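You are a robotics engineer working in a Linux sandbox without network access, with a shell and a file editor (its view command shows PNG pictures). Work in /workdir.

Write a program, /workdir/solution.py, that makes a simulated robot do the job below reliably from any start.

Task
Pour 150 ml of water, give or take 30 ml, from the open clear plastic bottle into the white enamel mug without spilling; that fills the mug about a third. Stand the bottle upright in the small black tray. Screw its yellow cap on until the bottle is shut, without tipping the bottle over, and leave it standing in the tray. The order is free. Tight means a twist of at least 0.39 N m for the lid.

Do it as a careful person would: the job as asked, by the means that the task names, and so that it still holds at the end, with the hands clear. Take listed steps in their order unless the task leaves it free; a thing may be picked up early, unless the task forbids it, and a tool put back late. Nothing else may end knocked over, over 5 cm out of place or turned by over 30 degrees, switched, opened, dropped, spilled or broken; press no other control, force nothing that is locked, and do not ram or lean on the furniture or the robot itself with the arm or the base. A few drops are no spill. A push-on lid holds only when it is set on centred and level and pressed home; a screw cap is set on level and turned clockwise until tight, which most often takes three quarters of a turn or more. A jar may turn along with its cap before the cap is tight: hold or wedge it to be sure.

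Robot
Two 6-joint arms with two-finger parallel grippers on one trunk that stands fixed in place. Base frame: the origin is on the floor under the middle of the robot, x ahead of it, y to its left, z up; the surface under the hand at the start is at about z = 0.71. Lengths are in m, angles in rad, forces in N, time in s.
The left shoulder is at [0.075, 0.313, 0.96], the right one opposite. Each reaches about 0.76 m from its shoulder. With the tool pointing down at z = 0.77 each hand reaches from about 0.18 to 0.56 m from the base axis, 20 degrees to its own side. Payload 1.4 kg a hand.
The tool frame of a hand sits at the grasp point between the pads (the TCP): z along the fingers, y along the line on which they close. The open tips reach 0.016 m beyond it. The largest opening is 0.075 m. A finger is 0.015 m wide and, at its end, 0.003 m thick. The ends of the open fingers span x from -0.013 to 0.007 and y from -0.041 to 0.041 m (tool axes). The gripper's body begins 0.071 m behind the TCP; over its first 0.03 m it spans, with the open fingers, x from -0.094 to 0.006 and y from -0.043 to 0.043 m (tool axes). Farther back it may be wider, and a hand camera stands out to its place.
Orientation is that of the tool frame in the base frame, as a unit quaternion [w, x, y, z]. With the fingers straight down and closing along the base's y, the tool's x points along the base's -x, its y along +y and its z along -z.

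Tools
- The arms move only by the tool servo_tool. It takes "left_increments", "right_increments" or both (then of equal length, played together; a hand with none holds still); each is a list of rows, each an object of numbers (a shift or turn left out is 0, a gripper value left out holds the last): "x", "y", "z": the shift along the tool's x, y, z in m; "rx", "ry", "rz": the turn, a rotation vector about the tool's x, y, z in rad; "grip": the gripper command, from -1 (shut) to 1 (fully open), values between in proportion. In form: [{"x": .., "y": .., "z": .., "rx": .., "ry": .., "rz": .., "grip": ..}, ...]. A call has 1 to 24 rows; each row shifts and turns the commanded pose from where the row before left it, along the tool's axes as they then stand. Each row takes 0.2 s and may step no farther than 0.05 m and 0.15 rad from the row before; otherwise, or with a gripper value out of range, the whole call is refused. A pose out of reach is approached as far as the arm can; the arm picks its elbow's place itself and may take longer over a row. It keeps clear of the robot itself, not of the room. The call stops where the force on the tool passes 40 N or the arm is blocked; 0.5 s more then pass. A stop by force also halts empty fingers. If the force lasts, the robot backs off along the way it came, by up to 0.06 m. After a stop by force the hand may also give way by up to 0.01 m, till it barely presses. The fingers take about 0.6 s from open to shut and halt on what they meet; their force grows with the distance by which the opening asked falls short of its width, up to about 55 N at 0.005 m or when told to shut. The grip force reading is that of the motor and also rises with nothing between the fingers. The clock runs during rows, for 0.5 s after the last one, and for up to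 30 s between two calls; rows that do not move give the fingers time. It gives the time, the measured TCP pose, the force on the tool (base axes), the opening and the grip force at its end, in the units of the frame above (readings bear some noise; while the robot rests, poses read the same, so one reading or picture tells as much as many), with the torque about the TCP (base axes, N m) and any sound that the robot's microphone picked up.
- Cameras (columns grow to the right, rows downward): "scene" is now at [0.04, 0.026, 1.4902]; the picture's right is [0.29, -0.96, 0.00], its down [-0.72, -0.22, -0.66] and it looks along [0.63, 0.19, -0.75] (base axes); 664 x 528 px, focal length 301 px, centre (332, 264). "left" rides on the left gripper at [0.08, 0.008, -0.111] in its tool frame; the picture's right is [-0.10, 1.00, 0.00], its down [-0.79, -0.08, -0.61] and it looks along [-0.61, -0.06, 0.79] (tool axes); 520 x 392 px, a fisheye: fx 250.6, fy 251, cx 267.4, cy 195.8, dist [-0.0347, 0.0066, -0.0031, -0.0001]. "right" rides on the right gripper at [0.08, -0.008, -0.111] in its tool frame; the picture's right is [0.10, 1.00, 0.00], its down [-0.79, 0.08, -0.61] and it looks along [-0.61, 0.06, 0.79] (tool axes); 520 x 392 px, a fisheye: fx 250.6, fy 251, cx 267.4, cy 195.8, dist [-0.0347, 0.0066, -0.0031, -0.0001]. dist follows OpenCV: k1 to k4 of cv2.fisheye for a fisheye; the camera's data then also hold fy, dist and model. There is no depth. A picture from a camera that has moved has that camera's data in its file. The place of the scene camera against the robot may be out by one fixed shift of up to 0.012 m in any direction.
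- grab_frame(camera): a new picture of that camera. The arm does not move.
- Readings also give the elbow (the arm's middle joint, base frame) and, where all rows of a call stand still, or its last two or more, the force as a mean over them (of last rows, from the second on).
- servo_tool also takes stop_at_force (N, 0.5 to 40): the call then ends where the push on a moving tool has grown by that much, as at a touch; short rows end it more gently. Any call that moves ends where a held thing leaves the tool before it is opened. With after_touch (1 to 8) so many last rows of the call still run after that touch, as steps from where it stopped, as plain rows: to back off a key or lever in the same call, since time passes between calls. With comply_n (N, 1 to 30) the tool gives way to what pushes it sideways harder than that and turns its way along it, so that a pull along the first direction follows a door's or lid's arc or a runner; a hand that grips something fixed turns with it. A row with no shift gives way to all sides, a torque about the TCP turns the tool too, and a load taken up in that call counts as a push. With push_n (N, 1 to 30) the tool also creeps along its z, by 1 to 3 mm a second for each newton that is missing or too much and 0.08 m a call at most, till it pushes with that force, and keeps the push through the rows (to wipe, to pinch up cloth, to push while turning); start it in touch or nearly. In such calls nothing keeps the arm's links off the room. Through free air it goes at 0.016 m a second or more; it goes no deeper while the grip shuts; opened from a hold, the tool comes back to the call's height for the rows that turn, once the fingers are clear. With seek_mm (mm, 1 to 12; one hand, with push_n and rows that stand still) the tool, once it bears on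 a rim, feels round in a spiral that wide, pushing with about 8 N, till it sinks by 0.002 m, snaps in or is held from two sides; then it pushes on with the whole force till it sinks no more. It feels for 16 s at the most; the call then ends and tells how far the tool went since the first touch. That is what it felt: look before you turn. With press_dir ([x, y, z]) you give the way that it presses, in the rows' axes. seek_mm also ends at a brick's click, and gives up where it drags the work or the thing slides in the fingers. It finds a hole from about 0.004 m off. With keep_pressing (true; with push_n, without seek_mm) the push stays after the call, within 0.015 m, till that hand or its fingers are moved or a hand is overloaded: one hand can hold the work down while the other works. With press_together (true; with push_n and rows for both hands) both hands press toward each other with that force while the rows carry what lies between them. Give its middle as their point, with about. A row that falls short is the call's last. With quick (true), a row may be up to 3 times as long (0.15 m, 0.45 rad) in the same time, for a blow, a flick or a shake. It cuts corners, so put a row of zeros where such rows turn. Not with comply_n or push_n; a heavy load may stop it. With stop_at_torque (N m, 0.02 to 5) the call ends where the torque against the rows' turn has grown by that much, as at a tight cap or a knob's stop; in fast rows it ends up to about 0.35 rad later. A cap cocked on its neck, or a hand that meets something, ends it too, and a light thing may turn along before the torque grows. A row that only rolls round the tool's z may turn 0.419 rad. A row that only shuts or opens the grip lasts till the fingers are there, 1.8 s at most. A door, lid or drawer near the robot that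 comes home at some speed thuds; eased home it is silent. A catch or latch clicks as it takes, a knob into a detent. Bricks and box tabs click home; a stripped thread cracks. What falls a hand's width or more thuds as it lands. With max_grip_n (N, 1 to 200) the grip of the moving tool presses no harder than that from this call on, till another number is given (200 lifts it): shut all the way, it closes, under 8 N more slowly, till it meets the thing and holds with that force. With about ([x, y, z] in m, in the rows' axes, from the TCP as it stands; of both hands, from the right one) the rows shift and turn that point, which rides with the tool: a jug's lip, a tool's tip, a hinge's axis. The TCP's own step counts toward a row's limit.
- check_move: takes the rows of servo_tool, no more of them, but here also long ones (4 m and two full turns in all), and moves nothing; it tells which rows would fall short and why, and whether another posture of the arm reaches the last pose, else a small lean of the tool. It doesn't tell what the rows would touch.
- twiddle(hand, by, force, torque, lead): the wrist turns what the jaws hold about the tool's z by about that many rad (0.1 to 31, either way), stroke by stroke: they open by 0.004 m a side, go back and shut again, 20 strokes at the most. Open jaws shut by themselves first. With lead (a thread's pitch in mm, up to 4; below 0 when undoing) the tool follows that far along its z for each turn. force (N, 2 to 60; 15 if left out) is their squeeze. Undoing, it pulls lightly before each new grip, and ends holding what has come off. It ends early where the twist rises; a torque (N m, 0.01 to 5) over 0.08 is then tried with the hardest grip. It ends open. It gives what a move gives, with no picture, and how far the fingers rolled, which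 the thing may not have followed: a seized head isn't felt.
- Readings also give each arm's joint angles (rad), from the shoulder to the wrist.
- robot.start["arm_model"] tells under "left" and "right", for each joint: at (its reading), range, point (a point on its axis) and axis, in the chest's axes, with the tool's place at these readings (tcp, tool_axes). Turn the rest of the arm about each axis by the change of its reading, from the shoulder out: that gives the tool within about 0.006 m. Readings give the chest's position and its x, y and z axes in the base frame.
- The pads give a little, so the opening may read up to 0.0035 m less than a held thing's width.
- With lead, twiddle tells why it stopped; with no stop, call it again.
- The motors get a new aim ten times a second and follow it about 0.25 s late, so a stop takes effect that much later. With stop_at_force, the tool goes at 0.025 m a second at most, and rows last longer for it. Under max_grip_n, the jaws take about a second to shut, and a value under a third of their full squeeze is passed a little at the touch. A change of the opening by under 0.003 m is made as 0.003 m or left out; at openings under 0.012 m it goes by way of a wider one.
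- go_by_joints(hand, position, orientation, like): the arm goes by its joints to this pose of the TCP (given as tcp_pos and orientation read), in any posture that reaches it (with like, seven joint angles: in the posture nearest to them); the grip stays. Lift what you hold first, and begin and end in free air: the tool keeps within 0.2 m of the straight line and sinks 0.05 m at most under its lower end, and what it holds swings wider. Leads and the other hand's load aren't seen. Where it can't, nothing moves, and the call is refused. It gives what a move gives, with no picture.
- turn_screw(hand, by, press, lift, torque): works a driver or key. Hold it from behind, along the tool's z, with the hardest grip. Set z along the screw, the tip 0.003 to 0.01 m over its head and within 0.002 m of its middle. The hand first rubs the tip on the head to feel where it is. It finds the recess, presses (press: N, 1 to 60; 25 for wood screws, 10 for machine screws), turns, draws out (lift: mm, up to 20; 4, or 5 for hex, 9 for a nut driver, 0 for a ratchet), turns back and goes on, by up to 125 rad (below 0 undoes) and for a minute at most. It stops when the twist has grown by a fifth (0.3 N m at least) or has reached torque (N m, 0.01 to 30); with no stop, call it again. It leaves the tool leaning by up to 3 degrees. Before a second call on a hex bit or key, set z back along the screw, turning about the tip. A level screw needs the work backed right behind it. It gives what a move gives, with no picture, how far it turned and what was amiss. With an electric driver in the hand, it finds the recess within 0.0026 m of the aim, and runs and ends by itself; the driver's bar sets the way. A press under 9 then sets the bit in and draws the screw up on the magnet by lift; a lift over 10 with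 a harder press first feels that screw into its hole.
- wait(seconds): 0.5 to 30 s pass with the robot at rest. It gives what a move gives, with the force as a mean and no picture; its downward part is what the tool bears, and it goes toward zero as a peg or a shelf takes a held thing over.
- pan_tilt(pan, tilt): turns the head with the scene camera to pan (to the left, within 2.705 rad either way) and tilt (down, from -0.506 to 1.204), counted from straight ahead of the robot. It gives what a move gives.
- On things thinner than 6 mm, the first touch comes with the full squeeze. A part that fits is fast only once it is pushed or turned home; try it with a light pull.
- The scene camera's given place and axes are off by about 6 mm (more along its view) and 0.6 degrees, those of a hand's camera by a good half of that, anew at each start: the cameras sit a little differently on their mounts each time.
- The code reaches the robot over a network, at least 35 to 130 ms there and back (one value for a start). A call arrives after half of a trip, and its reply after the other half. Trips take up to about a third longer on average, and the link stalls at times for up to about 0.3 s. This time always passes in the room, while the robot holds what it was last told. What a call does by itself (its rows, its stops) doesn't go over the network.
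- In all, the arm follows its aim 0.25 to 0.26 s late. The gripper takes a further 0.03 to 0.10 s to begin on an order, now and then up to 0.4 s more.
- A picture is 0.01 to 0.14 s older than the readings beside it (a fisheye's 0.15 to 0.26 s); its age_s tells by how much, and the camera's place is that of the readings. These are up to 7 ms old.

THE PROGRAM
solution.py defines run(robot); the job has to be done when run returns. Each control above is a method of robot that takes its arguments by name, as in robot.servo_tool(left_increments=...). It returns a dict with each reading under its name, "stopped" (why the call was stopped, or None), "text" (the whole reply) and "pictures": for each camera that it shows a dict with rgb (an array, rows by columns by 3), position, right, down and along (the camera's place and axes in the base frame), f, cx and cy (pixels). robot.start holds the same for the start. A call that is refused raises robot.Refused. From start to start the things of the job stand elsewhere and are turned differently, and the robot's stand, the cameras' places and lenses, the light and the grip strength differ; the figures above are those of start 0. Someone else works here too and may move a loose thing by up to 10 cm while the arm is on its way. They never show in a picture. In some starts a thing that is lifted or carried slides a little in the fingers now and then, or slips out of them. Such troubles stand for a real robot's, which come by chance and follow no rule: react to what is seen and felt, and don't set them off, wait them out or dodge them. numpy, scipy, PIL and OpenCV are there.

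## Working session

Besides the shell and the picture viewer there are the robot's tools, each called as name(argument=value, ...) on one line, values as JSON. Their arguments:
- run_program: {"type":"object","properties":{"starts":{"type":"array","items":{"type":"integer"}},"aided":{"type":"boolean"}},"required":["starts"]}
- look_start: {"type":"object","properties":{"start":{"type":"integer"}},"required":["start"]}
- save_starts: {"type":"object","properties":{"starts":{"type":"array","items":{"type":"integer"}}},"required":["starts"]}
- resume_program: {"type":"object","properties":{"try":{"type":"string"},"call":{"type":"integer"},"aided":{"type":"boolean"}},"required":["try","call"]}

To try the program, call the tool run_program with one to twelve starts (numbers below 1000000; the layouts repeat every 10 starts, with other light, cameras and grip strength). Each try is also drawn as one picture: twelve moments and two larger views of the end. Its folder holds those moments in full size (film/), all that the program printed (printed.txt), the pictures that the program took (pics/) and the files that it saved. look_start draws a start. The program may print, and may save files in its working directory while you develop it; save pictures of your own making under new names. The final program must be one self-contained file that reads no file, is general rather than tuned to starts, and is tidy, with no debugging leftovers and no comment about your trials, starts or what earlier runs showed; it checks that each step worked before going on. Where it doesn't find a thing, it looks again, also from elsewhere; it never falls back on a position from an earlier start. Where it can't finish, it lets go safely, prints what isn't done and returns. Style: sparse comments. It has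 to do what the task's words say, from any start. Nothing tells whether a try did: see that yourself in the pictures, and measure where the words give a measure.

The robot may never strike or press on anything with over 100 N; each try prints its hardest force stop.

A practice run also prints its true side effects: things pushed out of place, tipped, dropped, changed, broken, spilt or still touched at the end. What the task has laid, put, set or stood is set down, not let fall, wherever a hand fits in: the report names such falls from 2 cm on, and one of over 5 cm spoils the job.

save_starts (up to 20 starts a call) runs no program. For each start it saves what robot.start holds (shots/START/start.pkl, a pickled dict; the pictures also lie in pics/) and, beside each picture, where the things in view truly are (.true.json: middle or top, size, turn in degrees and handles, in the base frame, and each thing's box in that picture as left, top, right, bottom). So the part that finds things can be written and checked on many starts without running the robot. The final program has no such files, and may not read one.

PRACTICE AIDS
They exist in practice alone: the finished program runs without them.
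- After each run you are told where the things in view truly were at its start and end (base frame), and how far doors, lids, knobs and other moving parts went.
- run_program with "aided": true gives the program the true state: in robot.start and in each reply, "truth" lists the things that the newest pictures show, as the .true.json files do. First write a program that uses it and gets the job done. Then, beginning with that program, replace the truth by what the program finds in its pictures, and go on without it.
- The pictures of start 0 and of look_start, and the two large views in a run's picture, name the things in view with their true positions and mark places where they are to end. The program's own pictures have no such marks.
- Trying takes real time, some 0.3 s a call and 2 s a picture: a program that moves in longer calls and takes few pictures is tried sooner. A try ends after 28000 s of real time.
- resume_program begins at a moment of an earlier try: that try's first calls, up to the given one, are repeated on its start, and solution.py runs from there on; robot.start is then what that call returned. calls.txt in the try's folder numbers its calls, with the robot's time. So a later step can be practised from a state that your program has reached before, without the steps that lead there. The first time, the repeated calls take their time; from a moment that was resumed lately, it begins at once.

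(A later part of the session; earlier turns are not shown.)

```bash
cd /workdir; ls; ls dev runs; wc -l dev/*.py; cat dev/mk.sh
```

```text
bak
dev
pics
runs
shots
solution.py
start0
dev:
arm.py
arm0.py
base.py
cal.pkl
cal.py
cal2.pkl
cal2.py
cal3.py
cal4.py
cam.py
d.py
dbg.py
dims.py
e1.py
e10.py
e2.py
e3.py
e4.py
e5.py
e6.py
e7.py
e8.py
e9.py
ex.py
find.py
job.py
kin0.py
last.py
lib.py
m0.png
m1.png
mk.sh
mkr.sh
mont.py
pl.sh
q.py
reach.py
rig0.py
room.py
t1.py
t10.py
t11.py
t12.py
t13.py
t14.py
t15.py
t16.py
t2.py
t3.py
t4.py
t5.py
t6.py
t7.py
t8.py
t9.py
t9b.py
v.py
vis.py

runs:
002_start0
003_start0
004_start0
005_start0
006_start10
006_start6
007_start0
008_start0
009_start0
010_start0
011_start0
012_start0
013_start0
014_start0
015_start0
016_start0
017_start0
018_start0
019_start0
020_start0
021_start0
022_start0
023_start1
023_start2
023_start3
023_start4
023_start5
023_start6
   141 dev/arm.py
    76 dev/arm0.py
    92 dev/base.py
    69 dev/cal.py
    48 dev/cal2.py
    32 dev/cal3.py
    12 dev/cal4.py
    60 dev/cam.py
    18 dev/d.py
    70 dev/dbg.py
    11 dev/dims.py
    25 dev/e1.py
    24 dev/e10.py
    71 dev/e2.py
    22 dev/e3.py
    31 dev/e4.py
    64 dev/e5.py
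    32 dev/e6.py
    33 dev/e7.py
    32 dev/e8.py
    18 dev/e9.py
    57 dev/ex.py
    71 dev/find.py
   434 dev/job.py
    19 dev/kin0.py
    16 dev/last.py
     9 dev/lib.py
    26 dev/mont.py
     8 dev/q.py
    34 dev/reach.py
    36 dev/rig0.py
   197 dev/room.py
    23 dev/t1.py
     7 dev/t10.py
    12 dev/t11.py
     9 dev/t12.py
     7 dev/t13.py
    11 dev/t14.py
    11 dev/t15.py
    11 dev/t16.py
    17 dev/t2.py
    21 dev/t3.py
    14 dev/t4.py
    22 dev/t5.py
    25 dev/t6.py
    13 dev/t7.py
    17 dev/t8.py
    14 dev/t9.py
    12 dev/t9b.py
    15 dev/v.py
   249 dev/vis.py
  2398 total
cd /workdir; cat dev/base.py dev/dims.py dev/cam.py dev/vis.py dev/find.py dev/arm.py dev/room.py dev/job.py dev/dbg.py $1 > solution.py; python3 -c "import ast;ast.parse(open('solution.py').read())"
```

```bash
cd /workdir/dev; cat base.py dims.py cam.py vis.py
```

```text
import time
import cv2
import numpy as np
from scipy import ndimage
from scipy.optimize import least_squares
from scipy.spatial.transform import Rotation

UP = np.array([0.0, 0.0, 1.0])
DEG = np.pi / 180
LEVEL_TOOL = np.array([[0.0, 0.0, 1.0], [0.0, 1.0, 0.0], [-1.0, 0.0, 0.0]])

SHOULDER, UPPER_ARM, FOREARM, WRIST = 0.02, 0.264, (0.245, 0.06), 0.074
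HAND = np.array([0.044, 0.0, 0.1663])
JOINT_LOW = np.array([-2.5, -1.536, 0.035, -1.536, -1.536, -2.059])
JOINT_HIGH = np.array([2.5, 2.059, 3.054, 1.536, 1.536, 2.059])


def unit(v):
    v = np.asarray(v, float)
    return v / np.linalg.norm(v, axis=-1, keepdims=True)


def turn(vector):
    return Rotation.from_rotvec(vector).as_matrix()


def turn_vector(matrix):
    return Rotation.from_matrix(matrix).as_rotvec()


def heading(angle):
    return np.stack([np.cos(angle), np.sin(angle), 0.0 * angle], -1)


def pose(position, axes=np.eye(3)):
    t = np.eye(4)
    t[:3, :3], t[:3, 3] = axes, position
    return t


def apply(t, points):
    return np.asarray(points) @ t[:3, :3].T + t[:3, 3]


def inverse(t):
    return pose(-t[:3, :3].T @ t[:3, 3], t[:3, :3].T)


def shifted(t, shift):
    return pose(t[:3, 3] + shift, t[:3, :3])


def turned_about(t, point, vector):
    r = turn(vector)
    return pose(point + r @ (t[:3, 3] - point), r @ t[:3, :3])


def tool_axes(yaw, pitch, roll=0.0):
    return turn(yaw * UP) @ turn([0, pitch, 0]) @ turn([roll, 0, 0]) @ LEVEL_TOOL


def blend(a, b, s):
    r = a[:3, :3] @ turn(s * turn_vector(a[:3, :3].T @ b[:3, :3]))
    return pose((1 - s) * a[:3, 3] + s * b[:3, 3], r)


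def joints_for(base, t):
    w = t[:3, 3] - t[:3, :3] @ HAND - base
    yaw = np.arctan2(w[1], w[0])
    m = turn(-yaw * UP) @ t[:3, :3] @ LEVEL_TOOL.T
    pitch, swing, roll = np.arctan2(-m[2, 0], m[0, 0]), np.arcsin(np.clip(m[1, 0], -1, 1)), np.arctan2(-m[1, 2], m[1, 1])
    out, up = np.hypot(w[0], w[1]) - SHOULDER - WRIST * np.cos(pitch), w[2] + WRIST * np.sin(pitch)
    span, fore = np.hypot(out, up), np.hypot(*FOREARM)
    slack = UPPER_ARM + fore - span
    span = np.clip(span, 0.02, UPPER_ARM + fore)
    at_shoulder = np.arccos(np.clip((UPPER_ARM ** 2 + span ** 2 - fore ** 2) / (2 * UPPER_ARM * span), -1, 1))
    at_elbow = np.arccos(np.clip((UPPER_ARM ** 2 + fore ** 2 - span ** 2) / (2 * UPPER_ARM * fore), -1, 1))
    lean = np.arctan2(out, up) - at_shoulder
    elbow = np.pi - at_elbow + np.arctan2(FOREARM[1], FOREARM[0])
    q = np.array([yaw, lean, elbow, pitch - (lean + elbow - np.pi / 2), swing, roll])
    return q, min(slack, 0.1 * np.min(q - JOINT_LOW), 0.1 * np.min(JOINT_HIGH - q))


def chain(base, q):
    t = pose(base, turn(q[0] * UP)) @ pose([SHOULDER, 0, 0], turn([0, q[1], 0]))
    frames = [t]
    for offset, vector in (([0, 0, UPPER_ARM], [0, q[2] - np.pi / 2, 0]), ([FOREARM[0], 0, FOREARM[1]], [0, q[3], 0]),
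                           ([WRIST, 0, 0], [0, 0, q[4]]), ([0, 0, 0], [q[5], 0, 0])):
        t = t @ pose(offset, turn(vector))
        frames.append(t)
    frames.append(t @ pose(LEVEL_TOOL @ HAND, LEVEL_TOOL))
    return frames

TABLE = 0.71
BOTTLE_RADIUS, BOTTLE_HEIGHT, LABEL_FOOT, LABEL_LINE, SQUEEZED = 0.0327, 0.213, 0.0618, 0.1108, 0.961
RING_RADIUS, RING_HEIGHT, RING_HALF = 0.0153, 0.1987, (0.0006, 0.0022)
MUG_RIM, RIM_HALF, MUG_WALL, MUG_HEIGHT = 0.043, 0.0016, 0.0406, 0.08
MUG_BORE, MUG_FLOOR = 0.0393, 0.003
CAP_RADIUS, CAP_TOP, CAP_HEIGHT = 0.0158, 0.0152, 0.0127
TRAY_HALF, TRAY_HEIGHT, TRAY_WALL, TRAY_FLOOR = (0.075, 0.065), 0.03, 0.0035, 0.0035
FINGER_EDGES = (((0.003, 0.0375, 0.0148), (-0.004, 0.0375, 0.0148)),
                ((-0.008, 0.0376, 0.0124), (-0.037, 0.0401, -0.0112)),
                ((0.005, 0.0417, 0.0128), (0.005, 0.045, -0.0052)))


class View:
    def __init__(self, picture, place=None):
        self.rgb = picture['rgb']
        axes = np.array([picture['right'], picture['down'], picture['along']], float).T
        self.place = pose(picture['position'], Rotation.from_matrix(axes).as_matrix()) if place is None else place
        self.focal = np.array([picture['f'], picture.get('fy', picture['f'])], float)
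        self.centre = np.array([picture['cx'], picture['cy']], float) - 0.5
        self.dist = np.array(picture['dist'], float) if picture.get('model') == 'fisheye' else None
        self.cache = {}

    def maps(self, blur):
        if blur not in self.cache:
            self.cache[blur] = colour_maps(self.rgb, blur)
        return self.cache[blur]

    def inside(self, pixels, margin=2):
        return ((pixels > margin) & (pixels < np.array(self.rgb.shape[1::-1]) - 1 - margin)).all(-1)

    @property
    def eye(self):
        return self.place[:3, 3]

    def bend(self, angle):
        a2 = angle * angle
        return angle * (1 + a2 * (self.dist[0] + a2 * (self.dist[1] + a2 * (self.dist[2] + a2 * self.dist[3]))))

    def project(self, points):
        p = (np.asarray(points) - self.eye) @ self.place[:3, :3]
        if self.dist is None:
            return p[..., :2] / np.maximum(p[..., 2:], 1e-3) * self.focal + self.centre
        r = np.maximum(np.linalg.norm(p[..., :2], axis=-1, keepdims=True), 1e-9)
        return p[..., :2] / r * self.bend(np.minimum(np.arctan2(r, p[..., 2:]), 1.6)) * self.focal + self.centre

    def rays(self, pixels):
        m = (np.asarray(pixels, float) - self.centre) / self.focal
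        if self.dist is None:
            return unit(np.concatenate([m, np.ones_like(m[..., :1])], -1)) @ self.place[:3, :3].T
        r = np.maximum(np.linalg.norm(m, axis=-1, keepdims=True), 1e-9)
        angle = r.copy()
        for _ in range(8):
            angle = angle + r - self.bend(angle)
        return np.concatenate([m / r * np.sin(angle), np.cos(angle)], -1) @ self.place[:3, :3].T

    def on_level(self, pixels, height):
        d = self.rays(pixels)
        return self.eye + d * (height - self.eye[2]) / np.minimum(d[..., 2:], -1e-3)

    def sample(self, image, pixels):
        p = np.asarray(pixels, np.float32).reshape(-1, 2)
        pad = -len(p) % 1024
        grid = np.concatenate([p, np.zeros((pad, 2), np.float32)]).reshape(-1, 1024, 2)
        out = cv2.remap(image, grid, None, cv2.INTER_LINEAR, borderMode=cv2.BORDER_REPLICATE)
        return out.reshape(-1, *image.shape[2:])[:len(p)].reshape(*np.shape(pixels)[:-1], *image.shape[2:])


def circle(radius, height, count=48):
    a = np.arange(count) * 2 * np.pi / count
    return np.stack([radius * np.cos(a), radius * np.sin(a), np.full(count, float(height))], -1)


LIGHT, GREEN, YELLOW, BLUE = range(4)


def colour_maps(rgb, blur):
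    r, g, b = cv2.split(cv2.GaussianBlur(rgb.astype(np.float32), (0, 0), blur))
    grey = (r + g + b) / 3
    return cv2.merge([grey, g - np.maximum(r, b), np.minimum(r, g) - b, b - (r + g) / 2])


class Outline:
    """Edges of a thing in its own frame. Cues {colour map: step}: going outward, one of them falls by about its step."""

    def __init__(self):
        self.rows, self.groups = [], 0

    def add(self, points, tangents, outward, cues, pad=0.0, joins=False):
        self.groups += not joins
        gains = [1 / cues.get(colour, np.inf) for colour in range(4)]
        for p, t, o, w in zip(*np.broadcast_arrays(points, tangents, outward), np.broadcast_to(pad, len(points))):
            self.rows.append([*p, *t, *o, w, self.groups - 1, *gains])
        return self

    def arc(self, radius, height, angles, lift, cues, joins=False):
        out = heading(angles)
        return self.add(radius * out + height * UP, np.cross(UP, out), lift * UP, cues, joins=joins)

    def band(self, radius, height, angles, eye, half, sides, cues, joins=False):
        """A thin hoop, `half` being half its thickness and half its height; side 1 is its outer edge in the picture."""
        out = heading(angles)
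        points, tangents = radius * out + height * UP, np.cross(UP, out)
        across = unit(np.cross(tangents, eye - points)) * (1 if eye[2] > height else -1)
        pad = np.hypot(half[0] * (across * out).sum(1), half[1] * across[:, 2])
        for k, side in enumerate(sides):
            self.add(points, tangents, side * across, cues, pad, joins or k > 0)
        return self

    def flanks(self, radius, heights, eye, cues, joins=False):
        a = np.arccos(min(radius / np.hypot(*eye[:2]), 0.9))
        for s in (1, -1):
            self.add(radius * heading(s * a) + np.outer(heights, UP), UP, heading(s * a), cues, joins=joins or s < 0)
        return self

    def trace(self, view, places):
        e = np.array(self.rows)
        axes = np.swapaxes(places[..., :3, :3], -1, -2)
        points = e[:, :3] @ axes + places[..., None, :3, 3]
        pixels = view.project(points)
        along = view.project(points + 1e-3 * e[:, 3:6] @ axes) - pixels
        outward = view.project(points + 1e-3 * e[:, 6:9] @ axes) - pixels
        normals = unit(along[..., ::-1] * [1, -1] + 1e-9)
        normals *= np.where((normals * outward).sum(-1, keepdims=True) < 0, -1, 1)
        pad = e[:, 9] * view.focal[0] / np.linalg.norm(points - view.eye, axis=-1)
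        return pixels + normals * np.where(pad > 0, np.hypot(pad, 0.8), 0)[..., None], normals

    def contrast(self, view, pixels, normals, blur, slide=0.0):
        gains = np.array(self.rows)[:, 11:]
        maps, at = view.maps(blur), pixels + slide * normals
        fall = view.sample(maps, at - 1.3 * blur * normals) - view.sample(maps, at + 1.3 * blur * normals)
        light = view.sample(view.maps(2.5), pixels)[..., LIGHT] + 20
        return np.where(gains == 0, -np.inf, fall * gains).max(-1) / light * view.inside(at)

    def group_means(self, values):
        member = np.array(self.rows)[:, 10, None] == np.arange(self.groups)
        return values @ (member / np.maximum(member.sum(0), 1))

    def score(self, view, places, blur):
        means = self.group_means(np.tanh(self.contrast(view, *self.trace(view, places), blur)))
        return np.exp(np.log(np.maximum(means, 0.02)).mean(-1))


def spaced(half_angle, count, middle=0.0):
    return middle + np.linspace(-half_angle, half_angle, count)


def around(count):
    return (np.arange(count) + 0.5) * 2 * np.pi / count


def ring_outline(eye, n):
    o = Outline().band(RING_RADIUS, RING_HEIGHT, spaced(1.25, n // 2), eye, RING_HALF, (1, -1), {YELLOW: 0.18})
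    slope = np.arctan2(eye[2] - RING_HEIGHT, np.hypot(*eye[:2]))
    if abs(slope) < 0.34:
        return o.flanks(RING_RADIUS + RING_HALF[0], RING_HEIGHT + spaced(0.0008, n // 6 + 1), eye, {YELLOW: 0.13}, joins=True)
    ends = np.linspace(1.3, np.interp(slope, [0.8, 1.2], [1.9, 3.0]), n // 4)
    return o.band(RING_RADIUS, RING_HEIGHT, np.r_[ends, -ends], eye, RING_HALF, (1,), {YELLOW: 0.13}, joins=True)


def label_outline(eye, n, o=None):
    near = spaced(np.arccos(min(BOTTLE_RADIUS / np.hypot(*eye[:2]), 0.9)) - 0.3, n)
    o = (o or Outline()).arc(BOTTLE_RADIUS, LABEL_FOOT, near, -1, {GREEN: 0.12})
    o.band(BOTTLE_RADIUS, LABEL_LINE, near, eye, (0, 0.0007), (1 if eye[2] > LABEL_LINE else -1,), {GREEN: 0.1, LIGHT: -0.25})
    heights = np.linspace(LABEL_FOOT + 0.002, LABEL_LINE - 0.004, n // 2)
    return o.flanks(BOTTLE_RADIUS, heights, eye, {LIGHT: 0.25, BLUE: 0.06, GREEN: 0.12})


def squeezed_outline(eye, n):
    o = label_outline(eye, n)
    for row in o.rows:
        row[1] *= SQUEEZED
    return o


def bottle_outline(eye, n):
    return label_outline(eye, n, ring_outline(eye, n))


def mug_outline(eye, n):
    rim = MUG_RIM, MUG_HEIGHT - RIM_HALF
    o = Outline().band(*rim, around(n), eye, (RIM_HALF, RIM_HALF), (-1,), {LIGHT: -0.25})
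    o.band(*rim, spaced(1.0, n // 2), eye, (RIM_HALF, RIM_HALF), (1,), {LIGHT: -0.25}, joins=True)
    o.band(*rim, around(n), eye, (RIM_HALF, RIM_HALF), (1, -1), {BLUE: 0.04})
    return o.flanks(MUG_WALL, np.linspace(0.02, 0.055, n // 4 + 1), eye, {LIGHT: 0.2})


def cap_outline(eye, n):
    o = Outline().flanks(CAP_RADIUS, np.linspace(0.003, CAP_HEIGHT - 0.004, n // 4 + 1), eye, {YELLOW: 0.3})
    o.arc(CAP_RADIUS, 0, spaced(1.1, n // 2, 0 if eye[2] > 0 else np.pi), -1, {YELLOW: 0.3})
    return o.arc(CAP_TOP, CAP_HEIGHT, spaced(1.1, n // 2, np.pi if eye[2] > CAP_HEIGHT else 0), 1, {YELLOW: 0.3})


def tray_outline(eye, n):
    o = Outline()
    for k in range(4):
        out, along = heading(k * np.pi / 2), heading((k + 1) * np.pi / 2)
        half, reach = TRAY_HALF[k % 2], TRAY_HALF[1 - k % 2] - 0.02
        line = np.outer(np.linspace(-reach, reach, n // 2), along)
        if eye @ out > half:
            o.add(line + half * out, along, out, {LIGHT: -0.3})
            o.add(line + half * out + TRAY_HEIGHT * UP, along, UP, {LIGHT: -0.3}, joins=True)
        else:
            o.add(line + (half - TRAY_WALL) * out + TRAY_FLOOR * UP, along, -out, {LIGHT: -0.3})
            o.add(line + (half - TRAY_WALL) * out + TRAY_HEIGHT * UP, along, UP, {LIGHT: -0.3}, joins=True)
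    return o


def finger_outline(eye, n):
    o = Outline()
    for mirror in ([1, 1, 1], [1, -1, 1]):
        for (a, b), side, joins in zip(np.array(FINGER_EDGES) * mirror, (-1, -1, 1), (False, True, False)):
            o.add(np.linspace(a, b, n // 2), unit(b - a), [0, side * mirror[1], 0], {LIGHT: -0.3}, joins=joins)
    return o


def facing(place, eye):
    local = apply(inverse(place), eye)
    return place @ pose([0, 0, 0], turn(np.arctan2(local[1], local[0]) * UP))


def outline_at(shape, place, eye, n):
    if shape not in (tray_outline, finger_outline):
        place = facing(place, eye)
    return shape(apply(inverse(place), eye), n), place


def refine(view, shape, place, slack, lean, reaches=(6, 3, 2, 1.5), anchor=None, pivot=0.0):
    """Fits the outline to the picture's edges. slack (m) and lean (rad, per axis) say how far it may leave anchor."""
    anchor = place if anchor is None else anchor
    for reach in reaches:
        outline, start = outline_at(shape, place, view.eye, 24)
        pixels, normals = outline.trace(view, start)
        steps = np.arange(-reach, reach + 0.01, 0.25)
        contrast = outline.contrast(view, pixels, normals, 0.7 if reach < 4 else 1.2, steps[:, None, None])
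        peak = (contrast * np.exp(-0.3 * (steps[:, None] / reach) ** 2)).argmax(0)
        index = np.arange(len(peak))
        lobe = np.maximum(contrast - 0.75 * contrast[peak, index], 0) * (np.abs(steps[:, None] - steps[peak]) <= 1.5) + 1e-9
        found = pixels + ((lobe * steps[:, None]).sum(0) / lobe.sum(0))[:, None] * normals
        weight = np.clip(1.4 * contrast[peak, index] - 0.4, 0, 1) * (peak > 0) * (peak < len(steps) - 1)
        middle = apply(place, pivot * UP)

        def moved(x, t):
            return shifted(turned_about(t, middle, x[3:] * 0.05), x[:3] * 0.01)

        def misfit(x):
            return ((outline.trace(view, moved(x, start))[0] - found) * normals).sum(-1)

        def cost(x):
            e, t, soft = misfit(x), moved(x, place), max(0.25 * reach, 0.5)
            prior = np.r_[(apply(t, pivot * UP) - apply(anchor, pivot * UP)) / slack,
                          turn_vector(t[:3, :3] @ anchor[:3, :3].T) / lean]
            return np.r_[weight * np.sign(e) * soft * np.sqrt(np.log1p((e / soft) ** 2)) / 0.7, prior]

        x = least_squares(cost, np.zeros(6), method='lm', max_nfev=120).x
        place, support = moved(x, place), outline.group_means(weight * (np.abs(misfit(x)) < 1.0))
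    return place, support


def search(view, shape, places, blur, count=3):
    """The best few of many candidate places, well apart from each other."""
    eyes = np.einsum('kji,kj->ki', places[:, :3, :3], view.eye - places[:, :3, 3])
    tried, scores = places.copy(), np.zeros(len(places))
    if shape is tray_outline:
        kinds = (eyes[:, :2] > TRAY_HALF) @ [1, 2] + (-eyes[:, :2] > TRAY_HALF) @ [4, 8]
    else:
        kinds = np.round(np.arctan2(eyes[:, 2], np.hypot(eyes[:, 0], eyes[:, 1])) / 0.2)
        tried[:, :3, :3] = places[:, :3, :3] @ turn(np.outer(np.arctan2(eyes[:, 1], eyes[:, 0]), UP))
    for kind in np.unique(kinds):
        alike = np.flatnonzero(kinds == kind)
        outline = outline_at(shape, places[alike[len(alike) // 2]], view.eye, 10)[0]
        for part in np.array_split(alike, len(alike) // 2000 + 1):
            scores[part] = outline.score(view, tried[part], blur)
    best = []
    for _ in range(count):
        k = scores.argmax()
        best.append((scores[k], places[k]))
        scores = np.where(np.linalg.norm(places[:, :3, 3] - places[k, :3, 3], axis=1) < 0.03, 0, scores)
    return best


def spread_over(place, offsets):
    places = np.tile(place, (len(offsets), 1, 1))
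    places[:, :3, 3] += offsets
    return places


def grid(*ranges):
    return np.stack(np.meshgrid(*ranges, indexing='ij'), -1).reshape(-1, len(ranges))


def locate(view, shape, guess, spread, lean, pivot=0.0):
    """Looks for the thing within spread (m) and lean (rad) of guess; gives its place and how well each part is seen."""
    random = np.random.default_rng(0)
    outline, start = outline_at(shape, guess, view.eye, 12)
    middle, spread, lean = apply(guess, pivot * UP), np.ones(3) * spread, np.ones(3) * lean
    pixel, sight = np.linalg.norm(middle - view.eye) / view.focal[0], unit(middle - view.eye)

    def rate(x, blur):
        turns = turn(x[:, 3:])
        places = np.tile(np.eye(4), (len(x), 1, 1))
        places[:, :3, :3], places[:, :3, 3] = turns @ start[:3, :3], middle + x[:, :3] + turns @ (start[:3, 3] - middle)
        means = outline.group_means(np.tanh(outline.contrast(view, *outline.trace(view, places), blur)))
        return np.sqrt(np.maximum(means, 0)).mean(-1) - 0.01 * (x ** 2 / np.r_[spread, lean] ** 2).sum(-1), places

    wide = spread.max() > 15 * pixel
    blurs, tries, count = ((3.5, 3.5, 2.5, 1.8, 1.2, 1.2), 5000, 14) if wide else ((2.5, 2.5, 1.8, 1.2, 1.2), 1200, 7)
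    x = np.c_[random.uniform(-1, 1, (tries, 3)) * spread, random.normal(size=(tries, 3)) * lean * 0.6]
    scores, seeds = rate(x, blurs[0])[0], []
    for _ in range(count):
        seeds.append(x[scores.argmax()])
        scores = scores - (np.linalg.norm(np.cross(x[:, :3] - seeds[-1][:3], sight), axis=1) < blurs[0] * pixel)
    x = np.array(seeds)
    for blur in blurs[1:]:
        steps = random.normal(size=(80, 6)) * np.r_[np.minimum(spread / 3, 0.6 * blur * pixel), lean * blur / 8]
        steps[:, :3] += np.outer(random.normal(size=80), sight) * min(spread.min() / 3, 3 * blur * pixel)
        x = (x[:, None] + steps * np.linspace(0, 1.3, 80)[:, None]).reshape(-1, 6)
        scores, places = rate(x, blur)
        x = x[scores.reshape(count, 80).argmax(1) + 80 * np.arange(count)]
    return refine(view, shape, places[scores.argmax()], spread, lean, (3, 2, 1.5), start, pivot)
```

```bash
cd /workdir/dev; cat find.py arm.py room.py
```

```text
SHAPES = {'bottle': (bottle_outline, 0.13), 'label': (label_outline, 0.09), 'held bottle': (squeezed_outline, 0.09),
          'ring': (ring_outline, RING_HEIGHT), 'mug': (mug_outline, 0.07), 'cap': (cap_outline, 0.006), 'tray': (tray_outline, 0.015)}


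def find(view, name, guess, spread, lean):
    shape, pivot = SHAPES[name]
    middle = apply(guess, pivot * UP)
    if not view.inside(view.project(middle)):
        return None
    place, support = locate(view, shape, guess, spread, lean, pivot)
    strayed = np.abs(apply(place, pivot * UP) - middle) / (np.ones(3) * spread)
    found(view, name, place, support, guess, strayed, spread, lean)  #D
    return place if min(support.mean(), np.median(support)) > 0.33 and strayed.max() < 1.6 else None


def scan(view, name, avoid):
    """Searches all of the bench top that a picture shows, but for what lies behind the balls to avoid."""
    shape, pivot = SHAPES[name]
    far = view.dist is None
    step = 0.008 if name == 'tray' else 0.004
    spots = grid(np.arange(0.34, 0.88, step), np.arange(-0.45, 0.5, step), [TABLE])
    spots = spots[view.inside(view.project(spots), 8)]
    rays = unit(spots + pivot * UP - view.eye)
    for ball in avoid:
        clear = np.linalg.norm(np.cross(rays, ball[:3] - view.eye), axis=1) > ball[3]
        spots, rays = spots[clear], rays[clear]
    if not len(spots):
        return None
    turns = np.arange(0, 180, 12) * DEG if name == 'tray' else [0.0]
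    places = np.concatenate([spread_over(pose([0, 0, 0], turn(yaw * UP)), spots) for yaw in turns])
    slack = np.array([0.02, 0.02, 0.0005 if far else 0.01]), np.array([0.003, 0.003, 0.3] if far else [0.04, 0.04, 0.3])
    hits = [(score, *refine(view, shape, place, *slack, (2, 1.5, 1.5) if far else (4, 3, 2, 1.5)))
            for score, place in search(view, shape, places, (1.2 if name == 'tray' else 0.9) * (1 if far else 1.6))]
    score, place, support = max(hits, key=lambda hit: hit[0] * hit[2].mean())
    scanned(view, name, place, score, support)  #D
    if score < 0.15 or support.mean() < 0.4:
        return None
    return pose(place[:3, 3] * [1, 1, 0] + TABLE * UP, turn(yaw_of(place) * UP))


class Gauge:
    """Reads the water in the mug: under water its far wall looks bluer than it did when empty."""
    HEIGHTS = np.arange(MUG_FLOOR - 0.004, 0.07, 0.0005)

    def __init__(self, view, mug):
        self.empty = self.far_wall(view, mug)

    def far_wall(self, view, mug):
        mug = facing(mug, view.eye)
        eye = apply(inverse(mug), view.eye)
        points = MUG_BORE * heading(spaced(1.0, 41, np.pi)) + self.HEIGHTS[:, None, None] * UP
        at_rim = points + (eye - points) * (MUG_HEIGHT - points[..., 2:]) / (eye[2] - points[..., 2:])
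        seen = (np.hypot(at_rim[..., 0], at_rim[..., 1]) < MUG_RIM - 0.006) | (at_rim[..., 0] < 0)
        rgb = view.sample(cv2.GaussianBlur(view.rgb.astype(np.float32), (0, 0), 0.7), view.project(apply(mug, points)))
        return np.ma.array(np.log((rgb[..., 2] + 10) / (rgb[..., 0] + 10)), mask=~seen)

    def read(self, view, mug):
        """The volume in ml; 0 while no waterline shows."""
        change = self.far_wall(view, mug) - self.empty
        rows = change.count(1) >= 6
        heights, profile = self.HEIGHTS[rows], np.ma.median(change[rows], axis=1).filled(0)
        below = np.array([np.median(profile[max(k - 16, 0):k - 3]) for k in range(5, len(profile) - 10)])
        above = np.array([np.median(profile[k + 3:k + 16]) for k in range(5, len(profile) - 10)])
        smooth = -np.gradient(ndimage.gaussian_filter1d(profile, 3, mode='nearest'))[5:-10]
        k = np.argmax(smooth * (below - above).clip(0))
        gauged(view, profile, heights, heights[k + 5], below[k] - above[k])  #D
        if below[k] - above[k] < 0.03:
            return 0.0
        return max(0.0, 1e6 * np.pi * MUG_BORE ** 2 * (heights[k + 5] - MUG_FLOOR))


STIFFNESS = np.array([70.0, 70.0, 70.0, 11.0, 10.0, 10.0])
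FRICTION_LAG = np.array([3.0, 9.0, 7.5, 7.0, 7.0, 5.0]) * 1e-3


def jacobian(base, q):
    frames = chain(base, q)
    axes = np.array([UP] + [f[:3, k] for f, k in zip(frames, (1, 1, 1, 2, 0))])
    points = np.array([base] + [f[:3, 3] for f in frames[:5]])
    return np.c_[np.cross(axes, frames[-1][:3, 3] - points), axes].T


def gap(a, b):
    return np.linalg.norm(a[:3, 3] - b[:3, 3]), np.linalg.norm(turn_vector(a[:3, :3].T @ b[:3, :3]))


class Trouble(Exception):
    pass


class Arm:
    """Commands run ahead of the wanted pose by what the soft joints lose to friction and load."""

    def __init__(self, rig, side):
        self.rig, self.side, self.inward = rig, side, -1 if side == 'left' else 1
        shoulder = rig.state['arm_model'][side]['point'][0]
        self.base = np.array(rig.state['chest position']) + [shoulder[0], shoulder[1], 0.0]
        self.aim = self.goal = self.tool
        self.lag, self.bias = np.zeros(6), np.zeros(6)
        self.weight, self.load_point, self.held = 0.0, np.zeros(3), None
        picture = rig.state['pictures'][side]
        self.given_mount = self.mount = inverse(self.tool) @ View(picture).place
        self.mount_support = 0.0
        self.check_mount(picture)

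    def read(self, name):
        return self.rig.state[self.side + '_' + name]

    @property
    def tool(self):
        w, x, y, z = self.read('orientation')
        return pose(self.read('tcp_pos'), Rotation.from_quat([x, y, z, w]).as_matrix())

    @property
    def opening(self):
        return self.read('gripper_width')

    def check_mount(self, picture):
        """The open fingertips show how the camera really sits on the hand."""
        if self.mount_support < 0.85 and self.opening > 0.074:
            fingers, support = locate(View(picture, self.given_mount), finger_outline, np.eye(4), 0.008, 0.006)
            note('mount', self.side, fingers[:3, 3] * 1000, support)  #D
            if support.mean() > max(self.mount_support, 0.55):
                self.mount, self.mount_support = inverse(fingers) @ self.given_mount, support.mean()

    def look(self, at_rest=True):
        if at_rest:
            self.rig.call('wait', seconds=0.5)
        picture = self.rig.call('grab_frame', camera=self.side)['pictures'][self.side]
        if at_rest:
            self.check_mount(picture)
        return View(picture, self.tool @ self.mount)

    def balls(self):
        return arm_balls(self.base, self.tool, self.opening)

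    def joints(self, t):
        return joints_for(self.base, t)[0]

    def bearing(self, p):
        return np.arctan2(p[1] - self.base[1], p[0] - self.base[0])

    def sag(self, q):
        lever = chain(self.base, q)[-1][:3, :3] @ self.load_point
        return jacobian(self.base, q).T @ np.r_[UP, np.cross(lever, UP)] / STIFFNESS

    def strain(self):
        return self.joints(self.aim) - self.joints(self.tool) - self.lag

    def borne(self):
        sag = self.sag(self.joints(self.tool))
        return sag @ self.strain() / (sag @ sag)

    def move(self, *poses, speed=0.2, rate=0.6, weight=None, ramp=6.0, track=True, grip=None):
        last = self.tool if track else self.goal
        q = self.joints(last)
        if track:
            self.weight = self.borne() if self.weight else 0.0
            self.bias = self.strain() - self.weight * self.sag(q)
        weight = self.weight if weight is None else weight
        path = []
        for t in poses:
            far, turned = gap(last, t)
            count = int(np.ceil(max(far / speed, turned / rate, abs(weight - self.weight) / ramp, 1e-6) / 0.2))
            path += [blend(last, t, (k + 1) / count) for k in range(count)]
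            last = t
        rows = []
        for t, load in zip(path, np.linspace(self.weight, weight, len(path) + 1)[1:]):
            step = self.joints(t) - q
            q = q + step
            self.lag = np.clip(self.lag + 5 * step, -FRICTION_LAG, FRICTION_LAG)
            self.bias = self.bias * np.exp(-np.abs(step).max() / 0.3)
            rows += self.rows_to(chain(self.base, q + self.lag + self.bias + load * self.sag(q))[-1])
        self.goal, self.weight = last, weight
        if grip is not None:
            rows[0]['grip'] = grip
        self.play(rows)

    def rows_to(self, t):
        far, turned = gap(self.aim, t)
        count, start, rows = int(max(far / 0.049, turned / 0.149)) + 1, self.aim, []
        for k in range(count):
            ahead = blend(start, t, (k + 1) / count)
            step = inverse(self.aim) @ ahead
            rows.append(dict(zip(('x', 'y', 'z', 'rx', 'ry', 'rz'), np.r_[step[:3, 3], turn_vector(step[:3, :3])].tolist())))
            self.aim = ahead
        return rows

    def play(self, rows, **options):
        for i in range(0, len(rows), 24):
            stopped = self.rig.call('servo_tool', **{self.side + '_increments': rows[i:i + 24]}, **options)['stopped']
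            if stopped:
                q = self.joints(self.tool)
                self.goal, self.bias = self.tool, np.zeros(6)
                self.lag = np.clip(-self.weight * self.sag(q), -FRICTION_LAG, FRICTION_LAG)
                self.aim = chain(self.base, q + self.lag + self.weight * self.sag(q))[-1]
                raise Trouble(f'the {self.side} arm stopped: {stopped}')

    def settle(self, t, within=0.0015, tries=3):
        for _ in range(tries):
            far, turned = gap(self.tool, t)
            if far + 0.05 * turned < within:
                break
            self.move(t, speed=0.05)

    def relax(self, **options):
        self.move(pose(self.tool[:3, 3], self.goal[:3, :3]), weight=0.0, track=False, **options)

    def grip(self, value, **options):
        self.play([{'grip': value}], **options)


FINGER_BALLS = np.array([
    (0.002, 0.001, 0.012, 0.005), (0.0, 0.004, -0.006, 0.007), (-0.02, 0.004, -0.006, 0.006),
    (-0.004, 0.009, -0.028, 0.01), (-0.03, 0.009, -0.026, 0.01), (-0.052, 0.009, -0.032, 0.008),
    (-0.002, 0.02, -0.051, 0.01), (-0.03, 0.02, -0.051, 0.01), (-0.058, 0.02, -0.051, 0.01), (-0.087, 0.02, -0.051, 0.011)])
PALM_BALLS = np.array([(x, y, -0.067, 0.018) for x in (-0.012, -0.044, -0.076) for y in (-0.03, 0, 0.03)]
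                      + [(-0.044, 0, z, 0.033) for z in (-0.105, -0.135, -0.165, -0.19)])
CAMERA_BALLS = np.array([(0.01, 0, -0.125, 0.01), (0.045, 0, -0.122, 0.01), (0.083, 0, -0.119, 0.016)])
SOLIDS = {'bottle': ((0.033, 0.15), (0.025, 0.17), (0.017, 0.213)), 'mug': ((0.045, 0.08), (0.052, 0.07)), 'cap': ((0.016, 0.013),)}


def placed(t, balls):
    return np.c_[apply(t, balls[:, :3]), balls[:, 3]]


def hand_balls(opening):
    finger = FINGER_BALLS + [0, opening / 2, 0, 0]
    return np.r_[finger, finger * [1, -1, 1, 1], PALM_BALLS]


def arm_balls(base, t, opening):
    frames = chain(base, joints_for(base, t)[0])
    motor = placed(frames[2], np.array([(WRIST, 0, 0.055, 0.034), (WRIST, 0, 0.09, 0.034)]))
    forearm = np.c_[np.linspace(frames[1][:3, 3], frames[2][:3, 3], 7), np.full(7, 0.045)]
    return np.r_[placed(t, np.r_[hand_balls(opening), CAMERA_BALLS]), motor, forearm]


def bottle_balls(place):
    heights = np.linspace(0.02, 0.2, 8)
    return placed(place, np.c_[np.outer(heights, UP), np.interp(heights, [0.14, 0.19], [0.035, 0.017])])


def gap_between(a, b):
    return np.min(np.linalg.norm(a[:, None, :3] - b[:, :3], axis=-1) - a[:, 3:] - b[:, 3])


def gap_to(balls, name, place):
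    p = apply(inverse(place), balls[:, :3])
    if name == 'tray':
        beyond = [np.c_[np.abs(p[:, :2]) - TRAY_HALF, p[:, 2] - TRAY_HEIGHT]]
    else:
        beyond = [np.c_[np.hypot(p[:, 0], p[:, 1]) - radius, p[:, 2] - top] for radius, top in SOLIDS[name]]
    return min(np.min(np.linalg.norm(np.maximum(d, 0), axis=1) + np.minimum(d.max(1), 0) - balls[:, 3]) for d in beyond)


def sight_gap(eye, points, balls):
    """How wide the lines of sight from eye to points pass by the balls."""
    lines, centres = points - eye, balls[:, :3] - eye
    along = np.clip(lines @ centres.T / (lines ** 2).sum(-1, keepdims=True), 0, 1)
    return np.min(np.linalg.norm(along[..., None] * lines[..., None, :] - centres, axis=-1) - balls[:, 3], axis=(-1, -2))


GRIP_ON_BOTTLE = pose([0.004, 0, 0.108], tool_axes(0, 12 * DEG))
LIP_RADIUS, CARRY_HEIGHT, CAP_OPENING = 0.0125, 0.10, 0.045


def grip_on_cap(pitch):
    axes = tool_axes(0, pitch)
    return pose(0.0025 * UP - axes @ [0.007, 0, 0.016], axes)


def headed(place, yaw):
    y = unit(np.cross(place[:3, 2], heading(yaw)))
    return pose(place[:3, 3], np.array([np.cross(y, place[:3, 2]), y, place[:3, 2]]).T)


def yaw_of(t):
    return np.arctan2(-t[0, 1], t[1, 1])


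def pouring(mug, yaw, side, tilt):
    """The bottle's pose at this tilt, with its lip over the mug from well before any water comes."""
    toward = heading(yaw + side * np.pi / 2)
    axes = turn(tilt * np.cross(UP, toward)) @ turn(yaw * UP)
    short = 0.012 + 0.105 * max(0.0, np.sin(50 * DEG) - np.sin(tilt))
    height = max(MUG_HEIGHT + 0.07, CARRY_HEIGHT + BOTTLE_HEIGHT * np.cos(tilt) + 0.02 * np.sin(tilt))
    return pose(mug + height * UP - short * toward - axes @ [0, side * LIP_RADIUS, BOTTLE_HEIGHT], axes)


class Planner:
    """Chooses poses by their ease: the least room (m) left to things, to the arm's limits and to its strength."""

    def __init__(self):
        self.things = {}

    def room(self, balls, skip=(), floor=TABLE, others=None):
        gaps = [gap_to(balls, name, place) for name, place in self.things.items() if name not in skip]
        body = balls[2 * len(FINGER_BALLS):]
        gaps.append(np.min(body[:, 2] - body[:, 3]) - floor)
        return min(gaps + ([] if others is None else [gap_between(balls, others) - 0.01]))

    def ease(self, arm, poses, opening=0.075, weight=0.0, **surroundings):
        least = 0.03
        for t in poses:
            q, margin = joints_for(arm.base, t)
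            least = min(least, 2 * margin - 0.01)
            if least < -0.02:
                break
            droop = weight and weight * np.linalg.norm(jacobian(arm.base, q)[:3] @ arm.sag(q))
            least = min(least, 2.5 * (0.056 - droop), self.room(arm_balls(arm.base, t, opening), **surroundings))
        return least

    def bottle_grip(self, arm, bottle, weight, offsets=np.linspace(-0.7, 0.7, 15)):
        plans = []
        for offset in offsets:
            yaw = arm.bearing(bottle[:3, 3]) + offset
            grip = pose(bottle[:3, 3], turn(yaw * UP)) @ GRIP_ON_BOTTLE
            way = [shifted(grip, up * UP - back * heading(yaw)) for back, up in ((0, 0), (0.045, 0), (0.08, 0.01), (0.16, 0.06))]
            ease = min(self.ease(arm, way, skip=('bottle',)), self.ease(arm, [shifted(grip, 0.05 * UP)], weight=weight, skip=('bottle',)))
            plans.append((ease - 0.005 * abs(offset), yaw))
        return max(plans)

    def pour(self, arm, weight):
        mug, plans = self.things['mug'][:3, 3], []
        for offset in np.linspace(-0.2, 1.0, 13):
            yaw = arm.bearing(mug) - arm.inward * offset
            way = [pouring(mug, yaw, arm.inward, tilt * DEG) @ GRIP_ON_BOTTLE for tilt in (0, 40, 70, 85, 97)]
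            plans.append((self.ease(arm, way, 0.06, weight, skip=('bottle',)) - 0.004 * abs(offset - 0.5), yaw))
        return max(plans)

    def cap_grip(self, arm, skip=()):
        cap, neck, plans = self.things['cap'][:3, 3], self.things['tray'][:3, 3] + 0.23 * UP, []
        for pitch in np.arange(37, 59, 3) * DEG:
            turning = pose(neck, turn((arm.bearing(neck) + 0.35) * UP)) @ grip_on_cap(pitch)
            reach = 2 * joints_for(arm.base, turning)[1]
            for offset in np.linspace(-1.0, 1.0, 21):
                yaw = arm.bearing(cap) + offset
                grip = pose(cap, turn(yaw * UP)) @ grip_on_cap(pitch)
                ease = self.ease(arm, [grip @ pose([0, 0, -back]) for back in (0, 0.04, 0.08, 0.12)], CAP_OPENING, skip=('cap', *skip))
                plans.append((min(ease, reach) - 0.004 * abs(offset) - 0.02 * abs(pitch - 52 * DEG), yaw, pitch))
        return max(plans)

    def screwing(self, holder, capper):
        bottle, plans = self.things['bottle'], []
        for offset in np.linspace(-0.6, 0.6, 9):
            ease, hold_yaw = self.bottle_grip(holder, bottle, 0, [offset])
            others = arm_balls(holder.base, pose(bottle[:3, 3], turn(hold_yaw * UP)) @ GRIP_ON_BOTTLE, 0.06)
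            others = others[np.hypot(*(others[:, :2] - bottle[:2, 3]).T) > 0.06]
            for middle, stroke in grid(np.linspace(-0.6, 0.6, 9), [40 * DEG, 60 * DEG]):
                yaws = capper.bearing(bottle[:3, 3]) + middle - spaced(stroke / 2, 3)
                way = [pose(bottle[:3, 3] + 0.215 * UP, turn(yaw * UP)) @ inverse(capper.held) for yaw in yaws]
                both = min(ease, self.ease(capper, way, CAP_OPENING, skip=('bottle',), others=others))
                plans.append((both - 0.004 * (abs(offset) + abs(middle)) + 0.02 * stroke, hold_yaw, yaws[0], stroke))
        return max(plans)

    def viewpoint(self, arm, points, others, screens, slope, skip=()):
        """A pose from which the hand's camera sees all points, looking down on the first at about this slope."""
        random, count = np.random.default_rng(1), 40000
        bearing = arm.bearing(points[0])
        away, down = bearing + random.uniform(-0.6, 0.6, count), slope + random.uniform(-0.1, 0.1, count)
        distance = random.uniform(0.18, 0.5, count)
        eyes = points[0] + distance[:, None] * (np.outer(np.sin(down), UP) - np.cos(down)[:, None] * heading(away))
        angles = random.uniform([bearing - 1.0, 0.0, -1.9], [bearing + 1.0, 1.4, 1.9], (count, 3))
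        axes = Rotation.from_euler('ZYX', angles).as_matrix() @ LEVEL_TOOL
        lens = arm.mount[:3, 3]
        local = (points - eyes[:, None]) @ axes + lens
        rays = unit(local - lens) @ arm.mount[:3, :3]
        good = np.flatnonzero(((rays[..., 2] > 0.68) & (rays[..., 1] > -0.57) & (rays[..., 1] < 0.15)).all(1))
        merits = -0.2 * distance - 0.04 * np.abs(down - slope) + 0.02 * rays[..., 2].min(1)
        clear = sight_gap(lens, local[good], hand_balls(0.075))
        merits[good] += np.minimum(clear, 0.02)
        good = good[clear > 0.006]
        best = (-np.inf, arm.tool)
        for k in good[np.argsort(-merits[good])]:
            if merits[k] + 0.03 < best[0]:
                break
            t = pose(eyes[k] - axes[k] @ lens, axes[k])
            if joints_for(arm.base, t)[1] > 0.008:
                ease = min(self.ease(arm, [t], floor=TABLE + 0.15, skip=skip), self.ease(arm, [t], others=others, skip=skip) * 2 - 0.03,
                           sight_gap(eyes[k], points[:1], screens))
                best = max(best, (merits[k] + ease, t), key=lambda plan: plan[0])
        return best[1]

    def view_of_mug(self, watcher, arm, yaw):
        mug = self.things['mug']
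        bottles = [pouring(mug[:3, 3], yaw, arm.inward, tilt * DEG) for tilt in (0, 40, 65, 85)]
        moving = [np.r_[arm_balls(arm.base, b @ GRIP_ON_BOTTLE, 0.06), bottle_balls(b)] for b in bottles]
        points = apply(mug, np.r_[[0.07 * UP, 0 * UP], circle(0.045, MUG_HEIGHT, 6)])
        return self.viewpoint(watcher, points, np.concatenate(moving), moving[-1], 43 * DEG, ('bottle',))

    def route(self, arm, t, opening, **surroundings):
        """Tool poses along the freest of some ways that rise at the start and sink at the end."""
        start, end = arm.joints(arm.tool), arm.joints(t)
        ends = min(self.ease(arm, [arm.tool, t], opening, **surroundings), 0.025)
        best = (-np.inf, [t])
        for lifts in sorted(grid(*[np.arange(4) * 0.17] * 2).tolist(), key=sum):
            raised = [np.clip(q + lift * np.array([0, -1, 0, 1, 0, 0]), JOINT_LOW + 0.06, JOINT_HIGH - 0.06) for q, lift in zip((start, end), lifts)]
            knots = [start, *raised, end]
            legs = [[chain(arm.base, q)[-1] for q in np.linspace(a, b, int(np.abs(b - a).max() / 0.07) + 2)[1:]] for a, b in zip(knots, knots[1:])]
            ease = self.ease(arm, sum(legs, []), opening, **surroundings)
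            if gap(legs[1][0], legs[1][-1])[0] > 0.1:
                ease = min(ease, self.ease(arm, legs[1], opening, floor=TABLE + 0.16, **surroundings))
            best = max(best, (ease, sum(legs, [])), key=lambda plan: plan[0])
            if ease > ends - 0.003:
                break
        return best[1]
```

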